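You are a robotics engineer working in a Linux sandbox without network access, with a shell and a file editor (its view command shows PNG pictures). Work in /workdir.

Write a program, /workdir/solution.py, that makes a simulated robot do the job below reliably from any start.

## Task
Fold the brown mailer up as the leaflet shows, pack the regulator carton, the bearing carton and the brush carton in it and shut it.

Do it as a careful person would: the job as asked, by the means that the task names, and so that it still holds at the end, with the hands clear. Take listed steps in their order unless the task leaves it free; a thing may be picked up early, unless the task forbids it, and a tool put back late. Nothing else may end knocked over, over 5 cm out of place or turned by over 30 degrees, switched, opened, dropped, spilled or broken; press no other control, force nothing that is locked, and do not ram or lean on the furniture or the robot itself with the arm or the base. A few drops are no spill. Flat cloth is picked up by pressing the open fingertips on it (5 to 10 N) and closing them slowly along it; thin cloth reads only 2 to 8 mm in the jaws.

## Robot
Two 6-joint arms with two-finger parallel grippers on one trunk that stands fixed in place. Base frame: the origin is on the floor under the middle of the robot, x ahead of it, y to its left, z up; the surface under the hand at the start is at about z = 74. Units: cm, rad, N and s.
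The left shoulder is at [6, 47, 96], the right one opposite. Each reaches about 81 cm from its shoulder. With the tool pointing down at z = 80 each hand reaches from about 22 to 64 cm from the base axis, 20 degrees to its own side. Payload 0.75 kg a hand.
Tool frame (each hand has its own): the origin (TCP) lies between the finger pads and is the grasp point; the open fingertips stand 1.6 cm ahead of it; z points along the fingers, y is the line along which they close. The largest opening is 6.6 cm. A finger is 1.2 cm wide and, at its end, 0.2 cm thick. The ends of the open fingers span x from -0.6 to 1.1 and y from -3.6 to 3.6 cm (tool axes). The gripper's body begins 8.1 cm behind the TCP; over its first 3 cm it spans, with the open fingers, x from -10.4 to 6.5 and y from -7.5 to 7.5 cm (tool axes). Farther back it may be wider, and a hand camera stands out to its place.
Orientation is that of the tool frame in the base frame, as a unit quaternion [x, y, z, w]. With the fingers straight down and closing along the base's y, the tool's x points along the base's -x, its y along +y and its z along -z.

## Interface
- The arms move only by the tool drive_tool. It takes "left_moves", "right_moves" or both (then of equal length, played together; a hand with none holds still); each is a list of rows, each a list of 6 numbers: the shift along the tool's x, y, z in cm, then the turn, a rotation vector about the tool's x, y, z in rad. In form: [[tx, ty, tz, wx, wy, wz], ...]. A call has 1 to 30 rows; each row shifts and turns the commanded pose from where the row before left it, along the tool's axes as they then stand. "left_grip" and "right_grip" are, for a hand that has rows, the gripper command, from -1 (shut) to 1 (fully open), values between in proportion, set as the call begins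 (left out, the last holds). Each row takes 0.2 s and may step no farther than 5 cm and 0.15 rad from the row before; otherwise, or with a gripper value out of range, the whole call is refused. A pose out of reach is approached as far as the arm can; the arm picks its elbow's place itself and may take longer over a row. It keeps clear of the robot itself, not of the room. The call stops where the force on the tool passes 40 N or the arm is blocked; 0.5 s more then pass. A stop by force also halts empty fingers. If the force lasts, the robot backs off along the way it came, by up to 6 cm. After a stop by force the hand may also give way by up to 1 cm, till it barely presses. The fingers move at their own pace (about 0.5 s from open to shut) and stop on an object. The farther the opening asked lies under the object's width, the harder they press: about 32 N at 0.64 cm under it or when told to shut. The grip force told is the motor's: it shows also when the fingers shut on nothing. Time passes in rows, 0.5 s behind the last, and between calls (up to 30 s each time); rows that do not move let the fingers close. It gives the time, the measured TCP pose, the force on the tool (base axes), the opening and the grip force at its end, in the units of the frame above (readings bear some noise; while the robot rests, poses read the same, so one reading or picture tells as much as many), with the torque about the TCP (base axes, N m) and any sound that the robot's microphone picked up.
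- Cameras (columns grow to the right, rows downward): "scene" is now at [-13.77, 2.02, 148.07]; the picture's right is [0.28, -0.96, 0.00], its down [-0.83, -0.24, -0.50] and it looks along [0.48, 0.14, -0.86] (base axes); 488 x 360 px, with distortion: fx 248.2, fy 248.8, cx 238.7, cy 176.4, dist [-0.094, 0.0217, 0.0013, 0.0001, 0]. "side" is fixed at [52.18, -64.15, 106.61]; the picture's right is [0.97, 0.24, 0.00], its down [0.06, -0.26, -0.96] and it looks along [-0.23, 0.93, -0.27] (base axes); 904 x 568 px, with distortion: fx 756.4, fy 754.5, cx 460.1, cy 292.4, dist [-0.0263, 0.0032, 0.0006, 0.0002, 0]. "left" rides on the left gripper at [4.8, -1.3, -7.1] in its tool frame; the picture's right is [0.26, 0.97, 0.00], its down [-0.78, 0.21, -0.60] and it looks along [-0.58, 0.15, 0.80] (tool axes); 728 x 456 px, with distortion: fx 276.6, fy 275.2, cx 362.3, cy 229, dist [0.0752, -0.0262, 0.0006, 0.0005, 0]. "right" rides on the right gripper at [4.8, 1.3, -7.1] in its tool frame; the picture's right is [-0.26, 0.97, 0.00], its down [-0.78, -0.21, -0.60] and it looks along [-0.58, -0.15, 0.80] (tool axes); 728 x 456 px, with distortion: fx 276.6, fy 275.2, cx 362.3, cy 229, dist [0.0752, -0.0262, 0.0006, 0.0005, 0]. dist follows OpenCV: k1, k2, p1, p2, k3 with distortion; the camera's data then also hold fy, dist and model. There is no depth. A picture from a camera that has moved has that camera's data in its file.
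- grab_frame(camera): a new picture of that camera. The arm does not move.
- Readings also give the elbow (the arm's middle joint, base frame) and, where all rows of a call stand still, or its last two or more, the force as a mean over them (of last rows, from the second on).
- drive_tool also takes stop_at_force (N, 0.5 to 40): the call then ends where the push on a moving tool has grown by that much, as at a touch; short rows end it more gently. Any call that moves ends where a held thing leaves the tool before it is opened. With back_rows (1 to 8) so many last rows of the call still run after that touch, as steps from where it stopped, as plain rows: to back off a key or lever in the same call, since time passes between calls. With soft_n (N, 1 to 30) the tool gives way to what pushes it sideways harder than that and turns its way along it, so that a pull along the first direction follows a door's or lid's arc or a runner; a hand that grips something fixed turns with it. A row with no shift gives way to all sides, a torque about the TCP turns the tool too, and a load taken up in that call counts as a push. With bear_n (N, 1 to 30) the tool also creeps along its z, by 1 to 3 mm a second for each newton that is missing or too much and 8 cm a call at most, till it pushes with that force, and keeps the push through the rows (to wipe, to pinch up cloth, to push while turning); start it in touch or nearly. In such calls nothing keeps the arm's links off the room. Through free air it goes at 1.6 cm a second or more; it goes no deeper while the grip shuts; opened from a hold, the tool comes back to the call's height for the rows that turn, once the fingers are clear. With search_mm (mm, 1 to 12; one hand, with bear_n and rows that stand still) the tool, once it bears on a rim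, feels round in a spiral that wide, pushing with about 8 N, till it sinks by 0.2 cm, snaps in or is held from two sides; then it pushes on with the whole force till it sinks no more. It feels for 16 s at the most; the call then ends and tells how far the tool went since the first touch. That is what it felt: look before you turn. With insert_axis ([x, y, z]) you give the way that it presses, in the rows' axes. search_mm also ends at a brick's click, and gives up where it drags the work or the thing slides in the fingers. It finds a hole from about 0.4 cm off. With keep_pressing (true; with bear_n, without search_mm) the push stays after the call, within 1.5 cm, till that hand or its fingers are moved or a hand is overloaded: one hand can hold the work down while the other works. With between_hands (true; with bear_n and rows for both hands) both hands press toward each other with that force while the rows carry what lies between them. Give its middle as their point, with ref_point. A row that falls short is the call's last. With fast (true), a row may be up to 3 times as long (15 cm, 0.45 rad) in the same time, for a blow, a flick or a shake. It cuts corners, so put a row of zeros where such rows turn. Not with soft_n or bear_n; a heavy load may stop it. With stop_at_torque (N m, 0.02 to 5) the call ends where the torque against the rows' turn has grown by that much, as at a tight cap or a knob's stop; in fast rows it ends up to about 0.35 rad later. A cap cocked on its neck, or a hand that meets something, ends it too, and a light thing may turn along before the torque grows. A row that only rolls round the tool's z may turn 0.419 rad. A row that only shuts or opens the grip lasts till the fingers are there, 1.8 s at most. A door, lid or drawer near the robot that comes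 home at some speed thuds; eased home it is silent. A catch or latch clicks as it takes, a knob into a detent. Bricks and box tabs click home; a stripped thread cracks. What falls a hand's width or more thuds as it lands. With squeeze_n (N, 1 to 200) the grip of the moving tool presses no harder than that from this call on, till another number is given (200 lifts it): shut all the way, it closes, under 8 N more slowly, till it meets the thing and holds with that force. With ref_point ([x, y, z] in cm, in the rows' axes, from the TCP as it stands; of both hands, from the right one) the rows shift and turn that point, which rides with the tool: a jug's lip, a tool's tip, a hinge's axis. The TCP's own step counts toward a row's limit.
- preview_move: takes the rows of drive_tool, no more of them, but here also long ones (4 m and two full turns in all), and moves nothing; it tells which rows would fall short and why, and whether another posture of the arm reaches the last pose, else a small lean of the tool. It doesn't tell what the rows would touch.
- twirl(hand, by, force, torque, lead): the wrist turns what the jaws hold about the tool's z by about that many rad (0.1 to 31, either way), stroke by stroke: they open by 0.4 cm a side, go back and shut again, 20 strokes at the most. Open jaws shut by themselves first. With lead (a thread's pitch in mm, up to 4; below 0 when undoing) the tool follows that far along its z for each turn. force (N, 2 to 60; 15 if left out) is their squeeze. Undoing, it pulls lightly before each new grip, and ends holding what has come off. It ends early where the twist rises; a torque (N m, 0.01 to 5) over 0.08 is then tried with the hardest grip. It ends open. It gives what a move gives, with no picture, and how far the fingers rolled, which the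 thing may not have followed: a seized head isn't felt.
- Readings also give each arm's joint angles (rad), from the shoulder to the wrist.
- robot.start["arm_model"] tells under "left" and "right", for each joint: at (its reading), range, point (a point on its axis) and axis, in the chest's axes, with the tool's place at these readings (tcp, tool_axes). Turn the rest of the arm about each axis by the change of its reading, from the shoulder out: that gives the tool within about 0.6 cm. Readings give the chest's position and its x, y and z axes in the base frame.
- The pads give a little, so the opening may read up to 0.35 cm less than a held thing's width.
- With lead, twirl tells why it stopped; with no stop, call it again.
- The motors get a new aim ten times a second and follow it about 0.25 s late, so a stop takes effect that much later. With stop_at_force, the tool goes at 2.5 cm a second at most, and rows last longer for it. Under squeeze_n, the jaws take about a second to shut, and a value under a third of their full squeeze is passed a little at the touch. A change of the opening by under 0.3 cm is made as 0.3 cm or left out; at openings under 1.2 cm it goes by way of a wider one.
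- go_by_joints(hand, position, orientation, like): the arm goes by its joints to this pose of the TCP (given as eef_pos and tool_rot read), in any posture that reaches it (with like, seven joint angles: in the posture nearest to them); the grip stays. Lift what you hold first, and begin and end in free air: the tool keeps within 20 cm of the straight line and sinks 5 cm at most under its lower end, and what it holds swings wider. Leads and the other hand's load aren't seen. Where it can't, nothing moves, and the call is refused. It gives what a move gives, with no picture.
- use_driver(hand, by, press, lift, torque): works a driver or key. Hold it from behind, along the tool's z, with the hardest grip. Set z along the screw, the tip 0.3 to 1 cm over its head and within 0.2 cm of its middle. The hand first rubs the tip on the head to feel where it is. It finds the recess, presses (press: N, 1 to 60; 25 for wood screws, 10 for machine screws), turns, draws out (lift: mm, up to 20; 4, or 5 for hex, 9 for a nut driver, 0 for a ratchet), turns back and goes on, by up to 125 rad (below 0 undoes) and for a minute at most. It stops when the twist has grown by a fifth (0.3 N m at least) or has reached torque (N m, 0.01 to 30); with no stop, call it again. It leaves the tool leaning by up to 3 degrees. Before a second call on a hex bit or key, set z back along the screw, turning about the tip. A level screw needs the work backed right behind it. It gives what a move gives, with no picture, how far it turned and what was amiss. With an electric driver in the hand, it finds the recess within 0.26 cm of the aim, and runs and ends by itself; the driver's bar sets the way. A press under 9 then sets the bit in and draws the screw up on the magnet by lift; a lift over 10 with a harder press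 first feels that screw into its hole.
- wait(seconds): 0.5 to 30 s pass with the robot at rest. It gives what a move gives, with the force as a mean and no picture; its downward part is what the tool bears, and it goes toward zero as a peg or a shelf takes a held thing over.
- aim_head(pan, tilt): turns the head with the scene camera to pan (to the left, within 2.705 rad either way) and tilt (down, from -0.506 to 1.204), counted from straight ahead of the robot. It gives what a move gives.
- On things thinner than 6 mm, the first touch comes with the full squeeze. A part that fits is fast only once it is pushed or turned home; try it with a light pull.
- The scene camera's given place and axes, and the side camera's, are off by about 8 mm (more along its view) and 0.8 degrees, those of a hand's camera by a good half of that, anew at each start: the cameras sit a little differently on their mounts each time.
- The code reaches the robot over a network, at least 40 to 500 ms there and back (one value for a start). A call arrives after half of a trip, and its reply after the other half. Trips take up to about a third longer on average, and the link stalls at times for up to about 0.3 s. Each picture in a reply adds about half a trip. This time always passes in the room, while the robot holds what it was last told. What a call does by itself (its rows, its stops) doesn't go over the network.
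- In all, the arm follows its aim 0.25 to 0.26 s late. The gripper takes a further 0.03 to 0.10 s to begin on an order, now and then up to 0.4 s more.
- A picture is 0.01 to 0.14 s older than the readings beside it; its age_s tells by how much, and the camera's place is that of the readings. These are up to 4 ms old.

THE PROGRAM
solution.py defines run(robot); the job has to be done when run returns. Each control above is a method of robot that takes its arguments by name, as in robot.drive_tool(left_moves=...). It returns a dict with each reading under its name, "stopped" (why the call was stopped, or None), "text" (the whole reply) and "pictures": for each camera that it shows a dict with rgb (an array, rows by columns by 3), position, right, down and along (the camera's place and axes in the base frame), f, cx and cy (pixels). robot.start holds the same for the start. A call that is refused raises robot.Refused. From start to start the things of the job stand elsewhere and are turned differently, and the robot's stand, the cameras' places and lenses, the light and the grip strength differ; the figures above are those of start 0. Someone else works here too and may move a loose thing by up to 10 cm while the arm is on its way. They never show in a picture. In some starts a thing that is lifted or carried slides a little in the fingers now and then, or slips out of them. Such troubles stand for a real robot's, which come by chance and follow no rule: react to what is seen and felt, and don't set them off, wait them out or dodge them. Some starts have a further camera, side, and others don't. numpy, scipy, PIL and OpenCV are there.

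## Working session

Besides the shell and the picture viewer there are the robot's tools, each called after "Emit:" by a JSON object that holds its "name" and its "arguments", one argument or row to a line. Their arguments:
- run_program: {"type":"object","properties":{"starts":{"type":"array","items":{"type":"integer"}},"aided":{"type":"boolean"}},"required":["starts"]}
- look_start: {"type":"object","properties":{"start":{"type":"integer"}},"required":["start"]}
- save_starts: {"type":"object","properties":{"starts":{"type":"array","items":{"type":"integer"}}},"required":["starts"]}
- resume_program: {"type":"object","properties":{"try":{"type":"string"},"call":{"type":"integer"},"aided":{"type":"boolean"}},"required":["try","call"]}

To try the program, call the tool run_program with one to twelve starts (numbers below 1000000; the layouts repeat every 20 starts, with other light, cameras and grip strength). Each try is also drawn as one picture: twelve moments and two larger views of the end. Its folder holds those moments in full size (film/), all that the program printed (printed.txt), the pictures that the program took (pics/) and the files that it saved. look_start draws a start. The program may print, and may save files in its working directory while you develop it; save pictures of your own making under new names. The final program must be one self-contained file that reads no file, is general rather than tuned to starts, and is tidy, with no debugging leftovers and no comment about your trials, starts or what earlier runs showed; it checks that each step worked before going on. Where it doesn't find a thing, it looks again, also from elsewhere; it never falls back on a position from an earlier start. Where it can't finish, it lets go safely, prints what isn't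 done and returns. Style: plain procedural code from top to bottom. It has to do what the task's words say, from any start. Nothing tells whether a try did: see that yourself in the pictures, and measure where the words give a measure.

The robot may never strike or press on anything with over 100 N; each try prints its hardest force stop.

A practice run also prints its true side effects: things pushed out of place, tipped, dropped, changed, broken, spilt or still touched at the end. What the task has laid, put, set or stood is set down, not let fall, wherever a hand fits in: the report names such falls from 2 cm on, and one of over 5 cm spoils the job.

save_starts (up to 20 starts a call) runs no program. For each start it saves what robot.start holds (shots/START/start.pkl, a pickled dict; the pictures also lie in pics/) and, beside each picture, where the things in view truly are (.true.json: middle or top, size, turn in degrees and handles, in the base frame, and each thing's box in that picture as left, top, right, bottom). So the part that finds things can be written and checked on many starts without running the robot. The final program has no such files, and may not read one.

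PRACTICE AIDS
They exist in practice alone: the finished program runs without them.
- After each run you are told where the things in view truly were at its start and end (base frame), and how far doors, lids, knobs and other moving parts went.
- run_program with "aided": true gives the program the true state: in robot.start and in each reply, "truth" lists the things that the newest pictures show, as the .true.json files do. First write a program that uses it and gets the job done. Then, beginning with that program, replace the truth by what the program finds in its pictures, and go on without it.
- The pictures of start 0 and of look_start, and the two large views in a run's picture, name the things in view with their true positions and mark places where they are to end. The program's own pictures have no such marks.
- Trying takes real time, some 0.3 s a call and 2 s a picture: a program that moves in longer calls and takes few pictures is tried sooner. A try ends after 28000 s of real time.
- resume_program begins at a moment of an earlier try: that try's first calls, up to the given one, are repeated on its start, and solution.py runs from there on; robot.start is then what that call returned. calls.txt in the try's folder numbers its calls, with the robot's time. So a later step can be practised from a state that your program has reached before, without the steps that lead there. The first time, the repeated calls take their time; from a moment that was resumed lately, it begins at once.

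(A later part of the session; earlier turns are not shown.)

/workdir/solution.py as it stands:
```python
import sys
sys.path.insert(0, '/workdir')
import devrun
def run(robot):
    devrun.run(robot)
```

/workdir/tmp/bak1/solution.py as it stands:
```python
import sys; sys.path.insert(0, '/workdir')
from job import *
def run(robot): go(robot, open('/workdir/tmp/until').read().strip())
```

```bash
cd /workdir; ls; wc -l mailer.py solution.py; awk 'length>120' mailer.py | head; diff mailer.py old/mailer_084.py
```

```text
__pycache__
dev.py
devrun.py
dry.py
dry2.py
first.py
geo.py
job.py
kin.py
lg.py
mailer.py
matplotlib_free.py
mot.py
mot0.py
old
pack.py
pics
plan.py
pm.py
redry.py
runs
shots
show.py
sm.sh
solution.py
start0
steps.py
tmp
tools_mont.py
trial.py
views.py
vis.py
vis0.py
 2103 mailer.py
    5 solution.py
 2108 total
1089c1089
<                 and abs(solve(h, over(fresh['pose'])) - S['aim'][h]).max() < 0.5):
---
>                 and np.linalg.norm(rotation_between(fresh['pose'][1], tip(h)[1])) < 0.5):
```

```bash
cd /workdir; cp mailer.py solution.py; cp mailer.py old/mailer_085.py; python -c "import ast;ast.parse(open('solution.py').read())"; sed -n 1,330p mailer.py
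```

```text
"""Fold a mailer up from its flat blank, pack three cartons in it and shut it.

Units are cm, N and degrees; joint angles and yaws are in rad.
A pose is (fingertip, rotation) or (fingertip, rotation, force that the hand is to exert).
A place on the bench is (x, y, yaw). The mailer's own frame has its origin on the bench under the
middle of the base, with u to the right, v toward the lid and z up.
"""
import re
from itertools import product

import cv2
import numpy as np
from scipy.ndimage import map_coordinates
from scipy.optimize import least_squares, minimize
from scipy.spatial import cKDTree
from scipy.spatial.transform import Rotation

S = {}  # What is known about the robot and the bench; begin() lists the entries.


class Stuck(Exception):
    """A step cannot be done."""


# ---------------------------------------------------------------- vectors

U, V, UP = np.eye(3)


def vec(*values):
    return np.array(values, float)


def unit(v):
    return v / np.linalg.norm(v)


def cos(a):
    return np.cos(np.radians(a))


def sin(a):
    return np.sin(np.radians(a))


def turn(axis, a):
    return Rotation.from_rotvec(np.radians(a) * unit(axis)).as_matrix()


def ry(rad):
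    c, s = np.cos(rad), np.sin(rad)
    return np.array([[c, 0, s], [0, 1, 0], [-s, 0, c]])


def rz(rad):
    c, s = np.cos(rad), np.sin(rad)
    return np.array([[c, -s, 0], [s, c, 0], [0, 0, 1]])


def rotation_between(a, b):
    return Rotation.from_matrix(a.T @ b).as_rotvec()


# ---------------------------------------------------------------- the arms' kinematics

SIDE = {'left': -1.0, 'right': 1.0}
OTHER = {'left': 'right', 'right': 'left'}
UPPER_ARM, ELBOW_BEND, FOREARM, HAND, FINGERTIP = 30.594, 0.1974, 30.0, 19.97, 1.6
Q_LOW = vec(-3.05, -1.81, 0.035, -3.05, -1.83, -3.05)
Q_HIGH = vec(3.05, 1.221, 3.10, 3.05, 2.19, 3.05)
STIFFNESS = vec(80, 280, 300, 40, 130, 20)  # N m per rad
SLACK = vec(0.002, 0.010, 0.009, 0.005, 0.006, 0.004)  # how far friction holds each joint back
OPEN, SHUT = 6.6, 0.0
TABLE = 74.0


def shoulder(h):
    return vec(6, -47 * SIDE[h], 96)


def links(h, q):
    """The elbow, the wrist, and the axes of the shoulder, the forearm and the tool."""
    base = rz(SIDE[h] * q[0])
    elbow = shoulder(h) + base @ ry(q[1] + ELBOW_BEND)[:, 2] * UPPER_ARM
    fore = base @ ry(q[1] + q[2]) @ rz(SIDE[h] * q[3])
    return elbow, elbow + fore[:, 2] * FOREARM, base, fore, fore @ ry(q[4]) @ rz(SIDE[h] * q[5])


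def tcp_at(h, q):
    _, wrist, _, _, R = links(h, q)
    return wrist + R[:, 2] * HAND, R


def tip_at(h, q):
    p, R = tcp_at(h, q)
    return p + FINGERTIP * R[:, 2], R


def jacobian(h, q, p):
    elbow, wrist, base, fore, R = links(h, q)
    axes = vec(SIDE[h] * UP, base[:, 1], base[:, 1], SIDE[h] * fore[:, 2], fore[:, 1], SIDE[h] * R[:, 2])
    return np.cross(axes, p - vec(shoulder(h), shoulder(h), elbow, wrist, wrist, wrist)).T


def joints_for(h, pose, near=None):
    """Elbow-up joint angles for a pose, whatever the joints' limits; None if it is too far."""
    p, R = pose[:2]
    d = p - R[:, 2] * (HAND + FINGERTIP) - shoulder(h)
    bearing, out, far = np.arctan2(d[1], d[0]), np.hypot(d[0], d[1]), np.linalg.norm(d)
    if far > UPPER_ARM + FOREARM - 0.02:
        return None
    upper = np.arctan2(out, d[2]) - np.arccos((UPPER_ARM ** 2 + far ** 2 - FOREARM ** 2) / (2 * UPPER_ARM * far))
    fore = np.arctan2(out - UPPER_ARM * np.sin(upper), d[2] - UPPER_ARM * np.cos(upper))
    M = (rz(bearing) @ ry(fore)).T @ R
    postures = [vec(SIDE[h] * bearing, upper - ELBOW_BEND, fore - upper + ELBOW_BEND,
                    SIDE[h] * np.arctan2(k * M[1, 2], k * M[0, 2]), k * np.arccos(np.clip(M[2, 2], -1, 1)),
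                    SIDE[h] * np.arctan2(k * M[2, 1], -k * M[2, 0])) for k in (1, -1)]
    return postures[0] if near is None else min(postures, key=lambda q: abs(q - near).sum())


def solve(h, pose, near=None):
    """Joint angles within the limits for a pose; the tool may lean a little to get there."""
    low, high = Q_LOW + S['offset'][h] + 0.02, Q_HIGH + S['offset'][h] - 0.02
    q = joints_for(h, pose, near)
    if q is not None and (q > low).all() and (q < high).all() and (near is None or abs(q - near).max() < 1):
        return q

    def miss(q):
        p, R = tip_at(h, q)
        return np.r_[p - pose[0], 2 * rotation_between(R, pose[1])]

    closer = joints_for(h, (pose[0] + 4 * unit(shoulder(h) - pose[0]), pose[1]))
    for guess in [g for g in (near, q, closer) if g is not None][:1]:
        fit = least_squares(miss, np.clip(guess, low, high), bounds=(low, high))
        if np.linalg.norm(fit.fun) < 0.36:
            return fit.x
    raise Stuck(f'the {h} hand cannot reach {pose[0].round(1)}')


def reaches(h, pose, spare=1.5):
    """Whether a pose lies well within the arm's reach, with the wrist bent."""
    q = joints_for(h, pose)
    return (q is not None and (q > Q_LOW + 0.1).all() and (q < Q_HIGH - 0.08).all() and q[4] > 0.28
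            and np.linalg.norm(links(h, q)[1] - shoulder(h)) < UPPER_ARM + FOREARM - spare)


# ---------------------------------------------------------------- moving the arms

def read_pose(h):
    return vec(*S['reading'][h + '_eef_pos']), Rotation.from_quat(S['reading'][h + '_tool_rot']).as_matrix()


def width(h):
    return S['reading'][h + '_grip_width']


def pinches_card(h):
    return 0.05 < width(h) < 0.6


def joints(h):
    """The true joint angles: the readings and the offsets that the cameras have shown."""
    q = vec(*S['reading'][h + '_joint angles'])[[0, 1, 3, 4, 5, 6]]
    p = tcp_at(h, q)[0]
    return q + np.linalg.pinv(jacobian(h, q, p), 0.05) @ (read_pose(h)[0] - p) + S['offset'][h]


def tip(h):
    return tip_at(h, joints(h))


def aim(h):
    return (*tip_at(h, S['aim'][h]), S['push'][h])


def force_of(pose):
    return pose[2] if len(pose) > 2 else np.zeros(3)


def between(a, b, share):
    R = a[1] @ Rotation.from_rotvec(rotation_between(a[1], b[1]) * share).as_matrix()
    return a[0] + (b[0] - a[0]) * share, R, force_of(a) + (force_of(b) - force_of(a)) * share


def lifted(pose, up, back=0):
    return pose[0] + UP * up - pose[1][:, 2] * back, pose[1]


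def take_stock(h):
    """Go on from where the hand is, as the robot does after a stop."""
    S['aim'][h], S['command'][h] = joints(h), read_pose(h)
    S['lead'][h], S['push'][h] = np.zeros(6), np.zeros(3)


def fill_in(h, path, step):
    """One pose for each row along a path."""
    poses = [aim(h)]
    for goal in path:
        start = poses[-1]
        shift = np.linalg.norm(goal[0] - start[0]) / step
        load = np.linalg.norm((force_of(goal) - force_of(start)) * (1, 1, 0.5)) / 7
        twist = np.linalg.norm(rotation_between(start[1], goal[1])) / 0.105
        count = int(np.ceil(max(1, shift + load, twist)))
        poses += [between(start, goal, (i + 1) / count) for i in range(count)]
    return poses[1:]


def plan_rows(h, poses):
    """(joints, lead, command, force) for now and for each row that leads through these poses.

    The command runs ahead of the joints' friction and bends their springs by the force wanted.
    """
    plan = [(S['aim'][h], S['lead'][h], S['command'][h], S['push'][h])]
    for pose in poses:
        before, lead, last, _ = plan[-1]
        q = solve(h, pose, before)
        lead = np.clip(lead + 4 * (q - before), -SLACK, SLACK)
        flex = jacobian(h, q, pose[0]).T @ pose[2] / 100 / STIFFNESS
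        command = tcp_at(h, q + lead + flex - S['offset'][h])
        count = 1 + int(max(np.linalg.norm(command[0] - last[0]) / 4.9,
                            np.linalg.norm(rotation_between(last[1], command[1])) / 0.147))
        plan += [(q, lead, between(last, command, (i + 1) / count)[:2], pose[2]) for i in range(count)]
    return plan


def drive(h, commands, options):
    """Send one call through these commanded poses, and tell why it ended early, if it did."""
    rows = [np.r_[a[1].T @ (b[0] - a[0]), rotation_between(a[1], b[1])].round(5).tolist()
            for a, b in zip(commands, commands[1:])]
    reply = S['robot'].drive_tool(**{h + '_moves': rows}, **options)
    S['reading'] = reply
    S['clicks'] += reply['text'].count('click')
    return reply['text'] if reply['stopped'] or 'short by' in reply['text'] else None


def move(h, path, jaws=None, step=3.0, free=False, **options):
    """Move along a list of poses, by step cm a row, and tell whether the hand got through.

    jaws is the opening to take. A move that ends in free air also learns how far the arm sags.
    """
    plan = plan_rows(h, fill_in(h, path, step))
    if jaws is not None:
        options[h + '_grip'] = min(1.0, 2 * jaws / OPEN - 1)
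    for first in range(0, len(plan) - 1, 30):
        part = plan[first:first + 31]
        try:
            stop = drive(h, [row[2] for row in part], options)
        except S['robot'].Refused:
            return False
        if stop:
            take_stock(h)
            row = re.search(r'in row (\d+).*held thing left', stop)
            if row:
                rest = [(*tip_at(h, q), force) for q, _, _, force in plan[first + int(row[1]):]]
                return move(h, rest, jaws, step, free, **options)
            if 'force on the tool' in stop and S['push'][OTHER[h]].any():
                hold = aim(OTHER[h])
                take_stock(OTHER[h])
                move(OTHER[h], [hold], step=0.5)
            return False
        S['aim'][h], S['lead'][h], S['command'][h], S['push'][h] = part[-1]
    if free:
        S['command'][h] = between(S['command'][h], tcp_at(h, joints(h) - S['offset'][h] + S['lead'][h]), 0.7)[:2]
    return True


def swing(h, a, b, stride=0.11):
    """The poses on the straight way from one set of joint angles to another."""
    return [tip_at(h, q) for q in np.linspace(a, b, 2 + int(abs(b - a).max() / stride))[1:]]


def goto(h, pose, jaws=None):
    move(h, swing(h, S['aim'][h], solve(h, pose)) + [pose[:2]], jaws, step=4.0, free=True)


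def descend(h, pose, heights, jaws=None):
    for height in heights:
        move(h, [lifted(pose, height)], jaws, step=1.0, free=True)


def track(h, path, step=0.8):
    """Follow a path pose by pose, and make up for how far the hand lags."""
    extra = np.zeros(3)
    for p, R, _ in path:
        move(h, [(p + extra, R)], step=step)
        extra = extra + 0.8 * (p - tip(h)[0])
        extra *= 2 / max(2, np.linalg.norm(extra))


def press(h, force):
    """Press with a force from where the fingers are."""
    S['aim'][h], S['lead'][h] = joints(h), np.zeros(6)
    move(h, [(*tip(h), force)])


def lift_off(h, height):
    move(h, [tip(h), lifted(tip(h), height)], free=True)


def pinch(h, pose, rows=5):
    move(h, [pose] * rows, SHUT)
    return pinches_card(h)


# ---------------------------------------------------------------- the tool's attitudes

def tool(h, yaw, tilt, roll=0):
    """Fingers tilted from the vertical so that they point in from the hand's own side of the mailer."""
    s = SIDE[h]
    z = -vec(s * cos(yaw) * sin(tilt), sin(yaw) * sin(tilt), cos(tilt))
    x = vec(s * sin(yaw), -cos(yaw), 0)
    return np.column_stack([x, np.cross(z, x), z]) @ rz(np.radians(-s * roll))


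def leaning(out, tilt, mount, aside=0):
    """Fingers that close along out and lean toward it, the gripper's bulky side toward mount."""
    z = -(out * sin(tilt) + UP * cos(tilt))
    x = np.cross(UP, out)
    x = -x * np.sign(x @ mount)
    return turn(np.cross(UP, -x), aside) @ np.column_stack([x, np.cross(z, x), z])


def pointing(back, mount):
    """Fingers that point away from back, the gripper's bulky side toward mount."""
    z = -unit(back)
    x = -unit(mount - z * (mount @ z))
    return np.column_stack([x, np.cross(z, x), z])


def across(R, out):
```

Emit:
{"name": "run_program", "arguments": {
  "starts": [140,141,143,145,147,148,151,154,156,159]
}}

```text
start 140: the program ran to its end; ended at 1090 s after 551 calls; force stops 0; side effects: none; picture: runs/085_start140/film.png
truly, at the start (base frame, cm): brown mailer middle [28.9, 13.6, 74.1], turned -48.0 degrees; regulator carton middle [49.3, -6.3, 75.0], turned 87.0 degrees; brown mailer inside top [29.2, 13.8, 74.3], turned -48.0 degrees; bearing carton middle [58.9, 16.7, 74.8], turned 136.0 degrees; brush carton middle [57.7, 5.0, 74.8], turned -144.0 degrees; brown mailer right front ear middle [29.6, -0.6, 74.1], turned to -0.0 degrees (shut 90.0, open 0.0); brown mailer right wall top middle [39.7, 1.6, 74.1], turned to 0.0 degrees (shut 90.0, open 0.0); brown mailer right inner wall middle [42.2, -1.2, 74.1], turned to 0.0 degrees (shut 90.0, open 0.0); brown mailer right outer wall middle [37.2, 4.4, 74.1], turned to -0.0 degrees (shut 90.0, open 0.0); brown mailer lid middle [42.4, 25.6, 74.1], turned to -0.0 degrees (shut 90.0, open 0.0); brown mailer back wall middle [35.7, 19.7, 74.1], turned to -0.0 degrees (shut 90.0, open 0.0); brown mailer left lid wing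 middle [35.5, 33.3, 74.1], turned to 0.0 degrees (shut 90.0, open 0.0); brown mailer right lid wing middle [49.2, 18.0, 74.1], turned to 0.0 degrees (shut 90.0, open 0.0); brown mailer left back ear middle [28.2, 27.8, 74.1], turned to 0.0 degrees (shut 90.0, open 0.0); brown mailer tuck flap middle [48.7, 31.4, 74.1], turned to -0.0 degrees (shut 90.0, open 0.0); brown mailer front wall middle [22.2, 7.5, 74.1], turned to 0.0 degrees (shut 90.0, open 0.0)
truly, at the end (base frame, cm): brown mailer middle [33.5, 1.9, 74.1], turned -90.0 degrees; regulator carton middle [33.7, 4.7, 75.3], turned -1.0 degrees; brown mailer inside top [33.9, 1.9, 74.3], turned -90.0 degrees; bearing carton middle [32.4, 5.6, 77.1], turned -1.0 degrees; brush carton middle [32.7, -1.4, 75.1], turned -2.0 degrees; brown mailer left wall top middle [33.5, 10.4, 81.1], turned to 80.0 degrees (shut 90.0, open 0.0); brown mailer right wall top middle [33.5, -6.6, 81.1], turned to 80.3 degrees (shut 90.0, open 0.0); brown mailer left outer wall middle [33.5, 10.7, 77.6], turned to 89.7 degrees (shut 90.0, open 0.0); brown mailer right outer wall middle [33.5, -7.0, 77.6], turned to 89.7 degrees (shut 90.0, open 0.0); brown mailer left front ear middle [30.4, 10.4, 77.5], turned to 89.5 degrees (shut 90.0, open 0.0); brown mailer right front ear middle [30.3, -6.6, 77.5], turned to 89.5 degrees (shut 90.0, open 0.0); brown mailer left lid wing middle [33.7, 9.6, 78.3], turned to 89.2 degrees (shut 90.0, open 0.0); brown mailer left inner wall middle [33.5, 10.0, 77.8], turned to 99.3 degrees (shut 90.0, open 0.0); brown mailer right lid wing middle [33.6, -5.9, 78.3], turned to 89.2 degrees (shut 90.0, open 0.0); brown mailer right inner wall middle [33.5, -6.3, 77.8], turned to 99.0 degrees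 (shut 90.0, open 0.0); brown mailer left back ear middle [36.6, 10.4, 77.4], turned to 89.5 degrees (shut 90.0, open 0.0)
truly, parts that move: brown mailer right front ear turns from 90 (shut) to 0 (open) degrees: -0 at the start, -19.3 to 152.8 on the way, 89.5 at the end; brown mailer right wall top turns from 90 (shut) to 0 (open) degrees: 0 at the start, -3.1 to 93.2 on the way, 80.3 at the end; brown mailer right inner wall turns from 90 (shut) to 0 (open) degrees: 0 at the start, 0 to 110.9 on the way, 99 at the end; brown mailer right outer wall turns from 90 (shut) to 0 (open) degrees: -0 at the start, -2.2 to 90.3 on the way, 89.7 at the end; brown mailer lid turns from 90 (shut) to 0 (open) degrees: -0 at the start, -0.9 to 91.5 on the way, 91.5 at the end; brown mailer back wall turns from 90 (shut) to 0 (open) degrees: -0 at the start, -0.1 to 156.4 on the way, 90.2 at the end; brown mailer left lid wing turns from 90 (shut) to 0 (open) degrees: 0 at the start, -18.6 to 172 on the way, 89.2 at the end; brown mailer right lid wing turns from 90 (shut) to 0 (open) degrees: 0 at the start, 0 to 172 on the way, 89.2 at the end
The mailer is folded, packed and shut.

start 141: the program ran to its end; ended at 1246 s after 531 calls; force stops 0; side effects: none; picture: runs/085_start141/film.png
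truly, at the start (base frame, cm): brown mailer middle [26.4, 20.6, 74.1], turned -35.0 degrees; regulator carton middle [51.1, 1.4, 75.0], turned -86.0 degrees; brown mailer inside top [26.6, 21.0, 74.3], turned -35.0 degrees; bearing carton middle [33.4, -9.2, 74.8], turned -171.0 degrees; brush carton middle [57.8, 17.3, 74.8], turned -51.0 degrees; brown mailer back wall middle [31.7, 28.1, 74.1], turned to -0.0 degrees (shut 90.0, open 0.0); brown mailer right back ear middle [40.6, 21.6, 74.1], turned to 0.0 degrees (shut 90.0, open 0.0); brown mailer lid middle [36.8, 35.4, 74.1], turned to -0.0 degrees (shut 90.0, open 0.0); brown mailer right lid wing middle [45.2, 29.5, 74.1], turned to 0.0 degrees (shut 90.0, open 0.0); brown mailer right outer wall middle [36.5, 13.6, 74.1], turned to -0.0 degrees (shut 90.0, open 0.0); brown mailer left back ear middle [22.6, 34.3, 74.1], turned to 0.0 degrees (shut 90.0, open 0.0); brown mailer left lid wing middle [28.4, 41.3, 74.1], turned to 0.0 degrees (shut 90.0, open 0.0); brown mailer right wall top middle [39.6, 11.4, 74.1], turned to 0.0 degrees (shut 90.0, open 0.0); brown mailer tuck flap middle [41.7, 42.4, 74.1], turned to -0.0 degrees (shut 90.0, open 0.0); brown mailer right inner wall middle [42.6, 9.3, 74.1], turned to 0.0 degrees (shut 90.0, open 0.0); brown mailer left outer wall middle [16.3, 27.7, 74.1], turned to -0.0 degrees (shut 90.0, open 0.0)
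truly, at the end (base frame, cm): brown mailer middle [34.6, 1.3, 74.1], turned -88.0 degrees; regulator carton middle [34.7, 4.6, 75.3], turned 3.0 degrees; brown mailer inside top [35.0, 1.4, 74.3], turned -88.0 degrees; bearing carton middle [32.9, 5.2, 77.1], turned 3.0 degrees; brush carton middle [33.8, -1.6, 75.1], turned -178.0 degrees; brown mailer left wall top middle [34.3, 9.9, 81.1], turned to 80.1 degrees (shut 90.0, open 0.0); brown mailer right wall top middle [35.0, -7.2, 81.1], turned to 80.4 degrees (shut 90.0, open 0.0); brown mailer left outer wall middle [34.3, 10.2, 77.6], turned to 89.7 degrees (shut 90.0, open 0.0); brown mailer right front ear middle [31.8, -7.3, 77.5], turned to 89.5 degrees (shut 90.0, open 0.0); brown mailer left front ear middle [31.1, 9.7, 77.5], turned to 89.5 degrees (shut 90.0, open 0.0); brown mailer right outer wall middle [35.0, -7.5, 77.6], turned to 89.7 degrees (shut 90.0, open 0.0); brown mailer left inner wall middle [34.3, 9.5, 77.8], turned to 99.2 degrees (shut 90.0, open 0.0); brown mailer left lid wing middle [34.5, 9.0, 78.3], turned to 92.2 degrees (shut 90.0, open 0.0); brown mailer right inner wall middle [34.9, -6.8, 77.8], turned to 98.9 degrees (shut 90.0, open 0.0); brown mailer right lid wing middle [35.1, -6.2, 78.3], turned to 92.1 degrees (shut 90.0, open 0.0); brown mailer left back ear middle [37.4, 10.0, 77.4], turned to 89.5 degrees (shut 90.0, open 0.0)
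truly, parts that move: brown mailer back wall turns from 90 (shut) to 0 (open) degrees: -0 at the start, -0.1 to 156.2 on the way, 90.2 at the end; brown mailer right back ear turns from 90 (shut) to 0 (open) degrees: 0 at the start, -52.7 to 155.7 on the way, 89.5 at the end; brown mailer lid turns from 90 (shut) to 0 (open) degrees: -0 at the start, -1.6 to 91.5 on the way, 91.5 at the end; brown mailer right lid wing turns from 90 (shut) to 0 (open) degrees: 0 at the start, 0 to 172 on the way, 92.1 at the end; brown mailer right outer wall turns from 90 (shut) to 0 (open) degrees: -0 at the start, -1 to 90.3 on the way, 89.7 at the end; brown mailer left back ear turns from 90 (shut) to 0 (open) degrees: 0 at the start, -52.7 to 169.8 on the way, 89.5 at the end; brown mailer left lid wing turns from 90 (shut) to 0 (open) degrees: 0 at the start, -12.1 to 172 on the way, 92.2 at the end; brown mailer right wall top turns from 90 (shut) to 0 (open) degrees: 0 at the start, -3.2 to 93 on the way, 80.4 at the end
The mailer is folded, packed and shut.

start 143: the program ran to its end; ended at 1237 s after 626 calls; force stops 0; side effects: none; picture: runs/085_start143/film.png
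truly, at the start (base frame, cm): brown mailer middle [32.4, 7.3, 74.1], turned -48.0 degrees; regulator carton middle [37.9, -12.2, 75.0], turned 140.0 degrees; brown mailer inside top [32.7, 7.6, 74.3], turned -48.0 degrees; bearing carton middle [55.8, -2.7, 74.8], turned -137.0 degrees; brush carton middle [64.7, 9.8, 74.8], turned -62.0 degrees; brown mailer left lid wing middle [39.0, 27.0, 74.1], turned to 0.0 degrees (shut 90.0, open 0.0); brown mailer lid middle [45.8, 19.4, 74.1], turned to -0.0 degrees (shut 90.0, open 0.0); brown mailer tuck flap middle [52.2, 25.1, 74.1], turned to -0.0 degrees (shut 90.0, open 0.0); brown mailer left back ear middle [31.7, 21.5, 74.1], turned to 0.0 degrees (shut 90.0, open 0.0); brown mailer back wall middle [39.2, 13.4, 74.1], turned to -0.0 degrees (shut 90.0, open 0.0); brown mailer right front ear middle [33.0, -6.8, 74.1], turned to -0.0 degrees (shut 90.0, open 0.0); brown mailer right inner wall middle [45.6, -7.4, 74.1], turned to 0.0 degrees (shut 90.0, open 0.0); brown mailer right wall top middle [43.1, -4.7, 74.1], turned to 0.0 degrees (shut 90.0, open 0.0); brown mailer right outer wall middle [40.6, -1.8, 74.1], turned to -0.0 degrees (shut 90.0, open 0.0); brown mailer right lid wing middle [52.6, 11.7, 74.1], turned to 0.0 degrees (shut 90.0, open 0.0); mailer leaflet middle [59.2, 44.2, 87.3], turned -46.0 degrees
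truly, at the end (base frame, cm): brown mailer middle [33.3, 1.0, 74.1], turned -90.0 degrees; regulator carton middle [33.4, 3.7, 75.3], turned 1.0 degrees; brown mailer inside top [33.7, 1.0, 74.3], turned -90.0 degrees; bearing carton middle [33.1, 4.4, 77.1], turned 2.0 degrees; brush carton middle [31.9, -2.5, 75.1], turned 1.0 degrees; brown mailer left wall top middle [33.3, 9.5, 81.1], turned to 80.1 degrees (shut 90.0, open 0.0); brown mailer right wall top middle [33.4, -7.5, 81.1], turned to 79.9 degrees (shut 90.0, open 0.0); brown mailer right outer wall middle [33.4, -7.9, 77.6], turned to 89.7 degrees (shut 90.0, open 0.0); brown mailer left outer wall middle [33.3, 9.8, 77.6], turned to 89.7 degrees (shut 90.0, open 0.0); brown mailer right front ear middle [30.2, -7.5, 77.5], turned to 89.5 degrees (shut 90.0, open 0.0); brown mailer left front ear middle [30.2, 9.5, 77.5], turned to 89.5 degrees (shut 90.0, open 0.0); brown mailer left inner wall middle [33.3, 9.1, 77.8], turned to 99.2 degrees (shut 90.0, open 0.0); brown mailer left lid wing middle [33.5, 8.7, 78.3], turned to 90.4 degrees (shut 90.0, open 0.0); brown mailer right inner wall middle [33.4, -7.2, 77.8], turned to 99.5 degrees (shut 90.0, open 0.0); brown mailer right lid wing middle [33.5, -6.7, 78.3], turned to 90.0 degrees (shut 90.0, open 0.0); brown mailer left back ear middle [36.4, 9.5, 77.4], turned to 89.5 degrees (shut 90.0, open 0.0)
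truly, parts that move: brown mailer left lid wing turns from 90 (shut) to 0 (open) degrees: 0 at the start, -16.2 to 168.2 on the way, 90.4 at the end; brown mailer lid turns from 90 (shut) to 0 (open) degrees: -0 at the start, -0.8 to 91.5 on the way, 91.5 at the end; brown mailer tuck flap turns from 90 (shut) to 0 (open) degrees: -0 at the start, -14.4 to 118.7 on the way, 88.1 at the end; brown mailer left back ear turns from 90 (shut) to 0 (open) degrees: 0 at the start, -59.3 to 171.3 on the way, 89.5 at the end; brown mailer back wall turns from 90 (shut) to 0 (open) degrees: -0 at the start, -0.1 to 158.2 on the way, 90.3 at the end; brown mailer right front ear turns from 90 (shut) to 0 (open) degrees: -0 at the start, -23.8 to 157.4 on the way, 89.5 at the end; brown mailer right inner wall turns from 90 (shut) to 0 (open) degrees: 0 at the start, 0 to 111.2 on the way, 99.5 at the end; brown mailer right wall top turns from 90 (shut) to 0 (open) degrees: 0 at the start, -3.2 to 94.8 on the way, 79.9 at the end
The mailer is folded, packed and shut.

start 145: the program ran to its end; ended at 1075 s after 494 calls; force stops 0; side effects: none; picture: runs/085_start145/film.png
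truly, at the start (base frame, cm): brown mailer middle [26.2, 22.2, 74.1], turned -41.0 degrees; regulator carton middle [42.6, -5.6, 75.0], turned 65.0 degrees; brown mailer inside top [26.4, 22.5, 74.3], turned -41.0 degrees; bearing carton middle [51.6, 10.5, 74.8], turned 58.0 degrees; brush carton middle [59.7, 5.3, 74.8], turned 2.0 degrees; brown mailer tuck flap middle [43.5, 42.4, 74.1], turned to -0.0 degrees (shut 90.0, open 0.0); mailer leaflet middle [59.9, 46.4, 87.3], turned -40.0 degrees; brown mailer lid middle [37.9, 35.9, 74.1], turned to -0.0 degrees (shut 90.0, open 0.0); brown mailer left lid wing middle [30.1, 42.6, 74.1], turned to 0.0 degrees (shut 90.0, open 0.0); brown mailer right lid wing middle [45.7, 29.2, 74.1], turned to 0.0 degrees (shut 90.0, open 0.0); brown mailer back wall middle [32.1, 29.1, 74.1], turned to -0.0 degrees (shut 90.0, open 0.0); brown mailer right front ear middle [28.7, 8.3, 74.1], turned to -0.0 degrees (shut 90.0, open 0.0); brown mailer right inner wall middle [41.2, 9.3, 74.1], turned to 0.0 degrees (shut 90.0, open 0.0); brown mailer right wall top middle [38.4, 11.8, 74.1], turned to 0.0 degrees (shut 90.0, open 0.0); brown mailer left back ear middle [23.7, 36.2, 74.1], turned to 0.0 degrees (shut 90.0, open 0.0); brown mailer right back ear middle [40.4, 21.9, 74.1], turned to 0.0 degrees (shut 90.0, open 0.0)
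truly, at the end (base frame, cm): brown mailer middle [37.1, 1.3, 74.1], turned -86.0 degrees; regulator carton middle [37.3, 4.3, 75.3], turned 5.0 degrees; brown mailer inside top [37.5, 1.4, 74.3], turned -86.0 degrees; bearing carton middle [36.0, 4.8, 77.1], turned 7.0 degrees; brush carton middle [37.3, -2.0, 75.1], turned -174.0 degrees; brown mailer left wall top middle [36.4, 9.8, 81.1], turned to 80.0 degrees (shut 90.0, open 0.0); brown mailer right wall top middle [37.7, -7.1, 81.1], turned to 79.7 degrees (shut 90.0, open 0.0); brown mailer left outer wall middle [36.4, 10.2, 77.6], turned to 89.7 degrees (shut 90.0, open 0.0); brown mailer right front ear middle [34.6, -7.4, 77.5], turned to 89.5 degrees (shut 90.0, open 0.0); brown mailer left front ear middle [33.3, 9.6, 77.5], turned to 89.5 degrees (shut 90.0, open 0.0); brown mailer right outer wall middle [37.8, -7.5, 77.6], turned to 89.7 degrees (shut 90.0, open 0.0); brown mailer left inner wall middle [36.5, 9.5, 77.8], turned to 99.3 degrees (shut 90.0, open 0.0); brown mailer left lid wing middle [36.7, 9.0, 78.3], turned to 91.1 degrees (shut 90.0, open 0.0); brown mailer right inner wall middle [37.7, -6.8, 77.8], turned to 99.6 degrees (shut 90.0, open 0.0); brown mailer right lid wing middle [37.8, -6.3, 78.3], turned to 89.9 degrees (shut 90.0, open 0.0); brown mailer left back ear middle [39.5, 10.1, 77.4], turned to 89.5 degrees (shut 90.0, open 0.0)
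truly, parts that move: brown mailer tuck flap turns from 90 (shut) to 0 (open) degrees: -0 at the start, -15.6 to 119.3 on the way, 88.1 at the end; brown mailer lid turns from 90 (shut) to 0 (open) degrees: -0 at the start, -0.7 to 91.5 on the way, 91.5 at the end; brown mailer left lid wing turns from 90 (shut) to 0 (open) degrees: 0 at the start, -15.8 to 170.7 on the way, 91.1 at the end; brown mailer right lid wing turns from 90 (shut) to 0 (open) degrees: 0 at the start, -17.7 to 172 on the way, 89.9 at the end; brown mailer back wall turns from 90 (shut) to 0 (open) degrees: -0 at the start, -0.1 to 159.9 on the way, 90.4 at the end; brown mailer right front ear turns from 90 (shut) to 0 (open) degrees: -0 at the start, -23.2 to 153.4 on the way, 89.5 at the end; brown mailer right inner wall turns from 90 (shut) to 0 (open) degrees: 0 at the start, 0 to 110.8 on the way, 99.6 at the end; brown mailer right wall top turns from 90 (shut) to 0 (open) degrees: 0 at the start, -3.1 to 89.9 on the way, 79.7 at the end
The mailer is folded, packed and shut.

start 147: the program ran to its end; ended at 1122 s after 551 calls; force stops 0; side effects: none; picture: runs/085_start147/film.png
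truly, at the start (base frame, cm): brown mailer middle [36.2, 25.0, 74.1], turned -10.0 degrees; regulator carton middle [49.5, -8.2, 75.0], turned -120.0 degrees; brown mailer inside top [36.2, 25.4, 74.3], turned -10.0 degrees; bearing carton middle [51.2, 5.7, 74.8], turned 133.0 degrees; brush carton middle [61.4, 5.6, 74.8], turned -12.0 degrees; brown mailer back wall middle [37.7, 34.0, 74.1], turned to -0.0 degrees (shut 90.0, open 0.0); brown mailer lid middle [39.2, 42.8, 74.1], turned to -0.0 degrees (shut 90.0, open 0.0); brown mailer right back ear middle [48.5, 32.0, 74.1], turned to 0.0 degrees (shut 90.0, open 0.0); brown mailer right lid wing middle [49.3, 41.1, 74.1], turned to 0.0 degrees (shut 90.0, open 0.0); brown mailer left back ear middle [26.8, 35.7, 74.1], turned to 0.0 degrees (shut 90.0, open 0.0); brown mailer right outer wall middle [48.3, 23.0, 74.1], turned to -0.0 degrees (shut 90.0, open 0.0); brown mailer left lid wing middle [29.1, 44.5, 74.1], turned to 0.0 degrees (shut 90.0, open 0.0); brown mailer tuck flap middle [40.6, 51.3, 74.1], turned to -0.0 degrees (shut 90.0, open 0.0); brown mailer right wall top middle [52.0, 22.3, 74.1], turned to 0.0 degrees (shut 90.0, open 0.0); brown mailer left outer wall middle [24.0, 27.1, 74.1], turned to -0.0 degrees (shut 90.0, open 0.0); brown mailer front wall middle [34.6, 16.1, 74.1], turned to 0.0 degrees (shut 90.0, open 0.0)
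truly, at the end (base frame, cm): brown mailer middle [36.7, 2.2, 74.1], turned -89.0 degrees; regulator carton middle [36.6, 4.9, 75.3], turned 1.0 degrees; brown mailer inside top [37.1, 2.2, 74.3], turned -89.0 degrees; bearing carton middle [36.5, 5.9, 77.1], turned 2.0 degrees; brush carton middle [36.8, -1.1, 75.1], turned -179.0 degrees; brown mailer left wall top middle [36.6, 10.7, 81.1], turned to 80.1 degrees (shut 90.0, open 0.0); brown mailer right wall top middle [36.7, -6.3, 81.0], turned to 92.3 degrees (shut 90.0, open 0.0); brown mailer left outer wall middle [36.6, 11.1, 77.6], turned to 89.7 degrees (shut 90.0, open 0.0); brown mailer left front ear middle [33.4, 10.7, 77.5], turned to 89.5 degrees (shut 90.0, open 0.0); brown mailer left lid wing middle [36.8, 10.0, 78.3], turned to 89.2 degrees (shut 90.0, open 0.0); brown mailer left inner wall middle [36.6, 10.4, 77.8], turned to 99.2 degrees (shut 90.0, open 0.0); brown mailer right outer wall middle [36.7, -6.6, 77.6], turned to 89.6 degrees (shut 90.0, open 0.0); brown mailer right front ear middle [33.6, -6.3, 77.5], turned to 89.5 degrees (shut 90.0, open 0.0); brown mailer left back ear middle [39.6, 10.8, 77.4], turned to 89.5 degrees (shut 90.0, open 0.0); brown mailer right lid wing middle [36.9, -5.4, 78.3], turned to 91.1 degrees (shut 90.0, open 0.0); brown mailer right inner wall middle [36.7, -5.9, 77.6], turned to 87.1 degrees (shut 90.0, open 0.0)
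truly, parts that move: brown mailer back wall turns from 90 (shut) to 0 (open) degrees: -0 at the start, -0 to 157.9 on the way, 90 at the end; brown mailer lid turns from 90 (shut) to 0 (open) degrees: -0 at the start, -1.1 to 91.5 on the way, 91.5 at the end; brown mailer right back ear turns from 90 (shut) to 0 (open) degrees: 0 at the start, -58.4 to 157.7 on the way, 89.5 at the end; brown mailer right lid wing turns from 90 (shut) to 0 (open) degrees: 0 at the start, 0 to 171.6 on the way, 91.1 at the end; brown mailer left back ear turns from 90 (shut) to 0 (open) degrees: 0 at the start, -58.4 to 170.9 on the way, 89.5 at the end; brown mailer right outer wall turns from 90 (shut) to 0 (open) degrees: -0 at the start, -0.6 to 90.5 on the way, 89.6 at the end; brown mailer left lid wing turns from 90 (shut) to 0 (open) degrees: 0 at the start, -16.8 to 172 on the way, 89.2 at the end; brown mailer tuck flap turns from 90 (shut) to 0 (open) degrees: -0 at the start, -14.9 to 118.5 on the way, 88.1 at the end
The mailer is folded, packed and shut.

start 148: the program ran to its end; ended at 861 s after 421 calls; force stops 0; side effects: none; picture: runs/085_start148/film.png
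truly, at the start (base frame, cm): brown mailer middle [30.1, 12.0, 74.1], turned -27.0 degrees; regulator carton middle [43.0, -17.7, 75.0], turned 162.0 degrees; brown mailer inside top [30.3, 12.4, 74.3], turned -27.0 degrees; bearing carton middle [53.6, 15.2, 74.8], turned -130.0 degrees; brush carton middle [62.2, 5.5, 74.8], turned -119.0 degrees; brown mailer right front ear middle [35.8, -1.0, 74.1], turned to -0.0 degrees (shut 90.0, open 0.0); brown mailer front wall middle [26.0, 4.0, 74.1], turned to 0.0 degrees (shut 90.0, open 0.0); brown mailer right outer wall middle [41.0, 6.4, 74.1], turned to -0.0 degrees (shut 90.0, open 0.0); brown mailer right wall top middle [44.4, 4.7, 74.1], turned to 0.0 degrees (shut 90.0, open 0.0); brown mailer right inner wall middle [47.7, 3.0, 74.1], turned to 0.0 degrees (shut 90.0, open 0.0); brown mailer back wall middle [34.2, 20.2, 74.1], turned to -0.0 degrees (shut 90.0, open 0.0); brown mailer lid middle [38.3, 28.1, 74.1], turned to -0.0 degrees (shut 90.0, open 0.0); brown mailer right back ear middle [44.0, 15.0, 74.1], turned to 0.0 degrees (shut 90.0, open 0.0); brown mailer left front ear middle [16.2, 9.0, 74.1], turned to -0.0 degrees (shut 90.0, open 0.0); brown mailer left back ear middle [24.3, 25.0, 74.1], turned to 0.0 degrees (shut 90.0, open 0.0); brown mailer right lid wing middle [47.4, 23.4, 74.1], turned to 0.0 degrees (shut 90.0, open 0.0)
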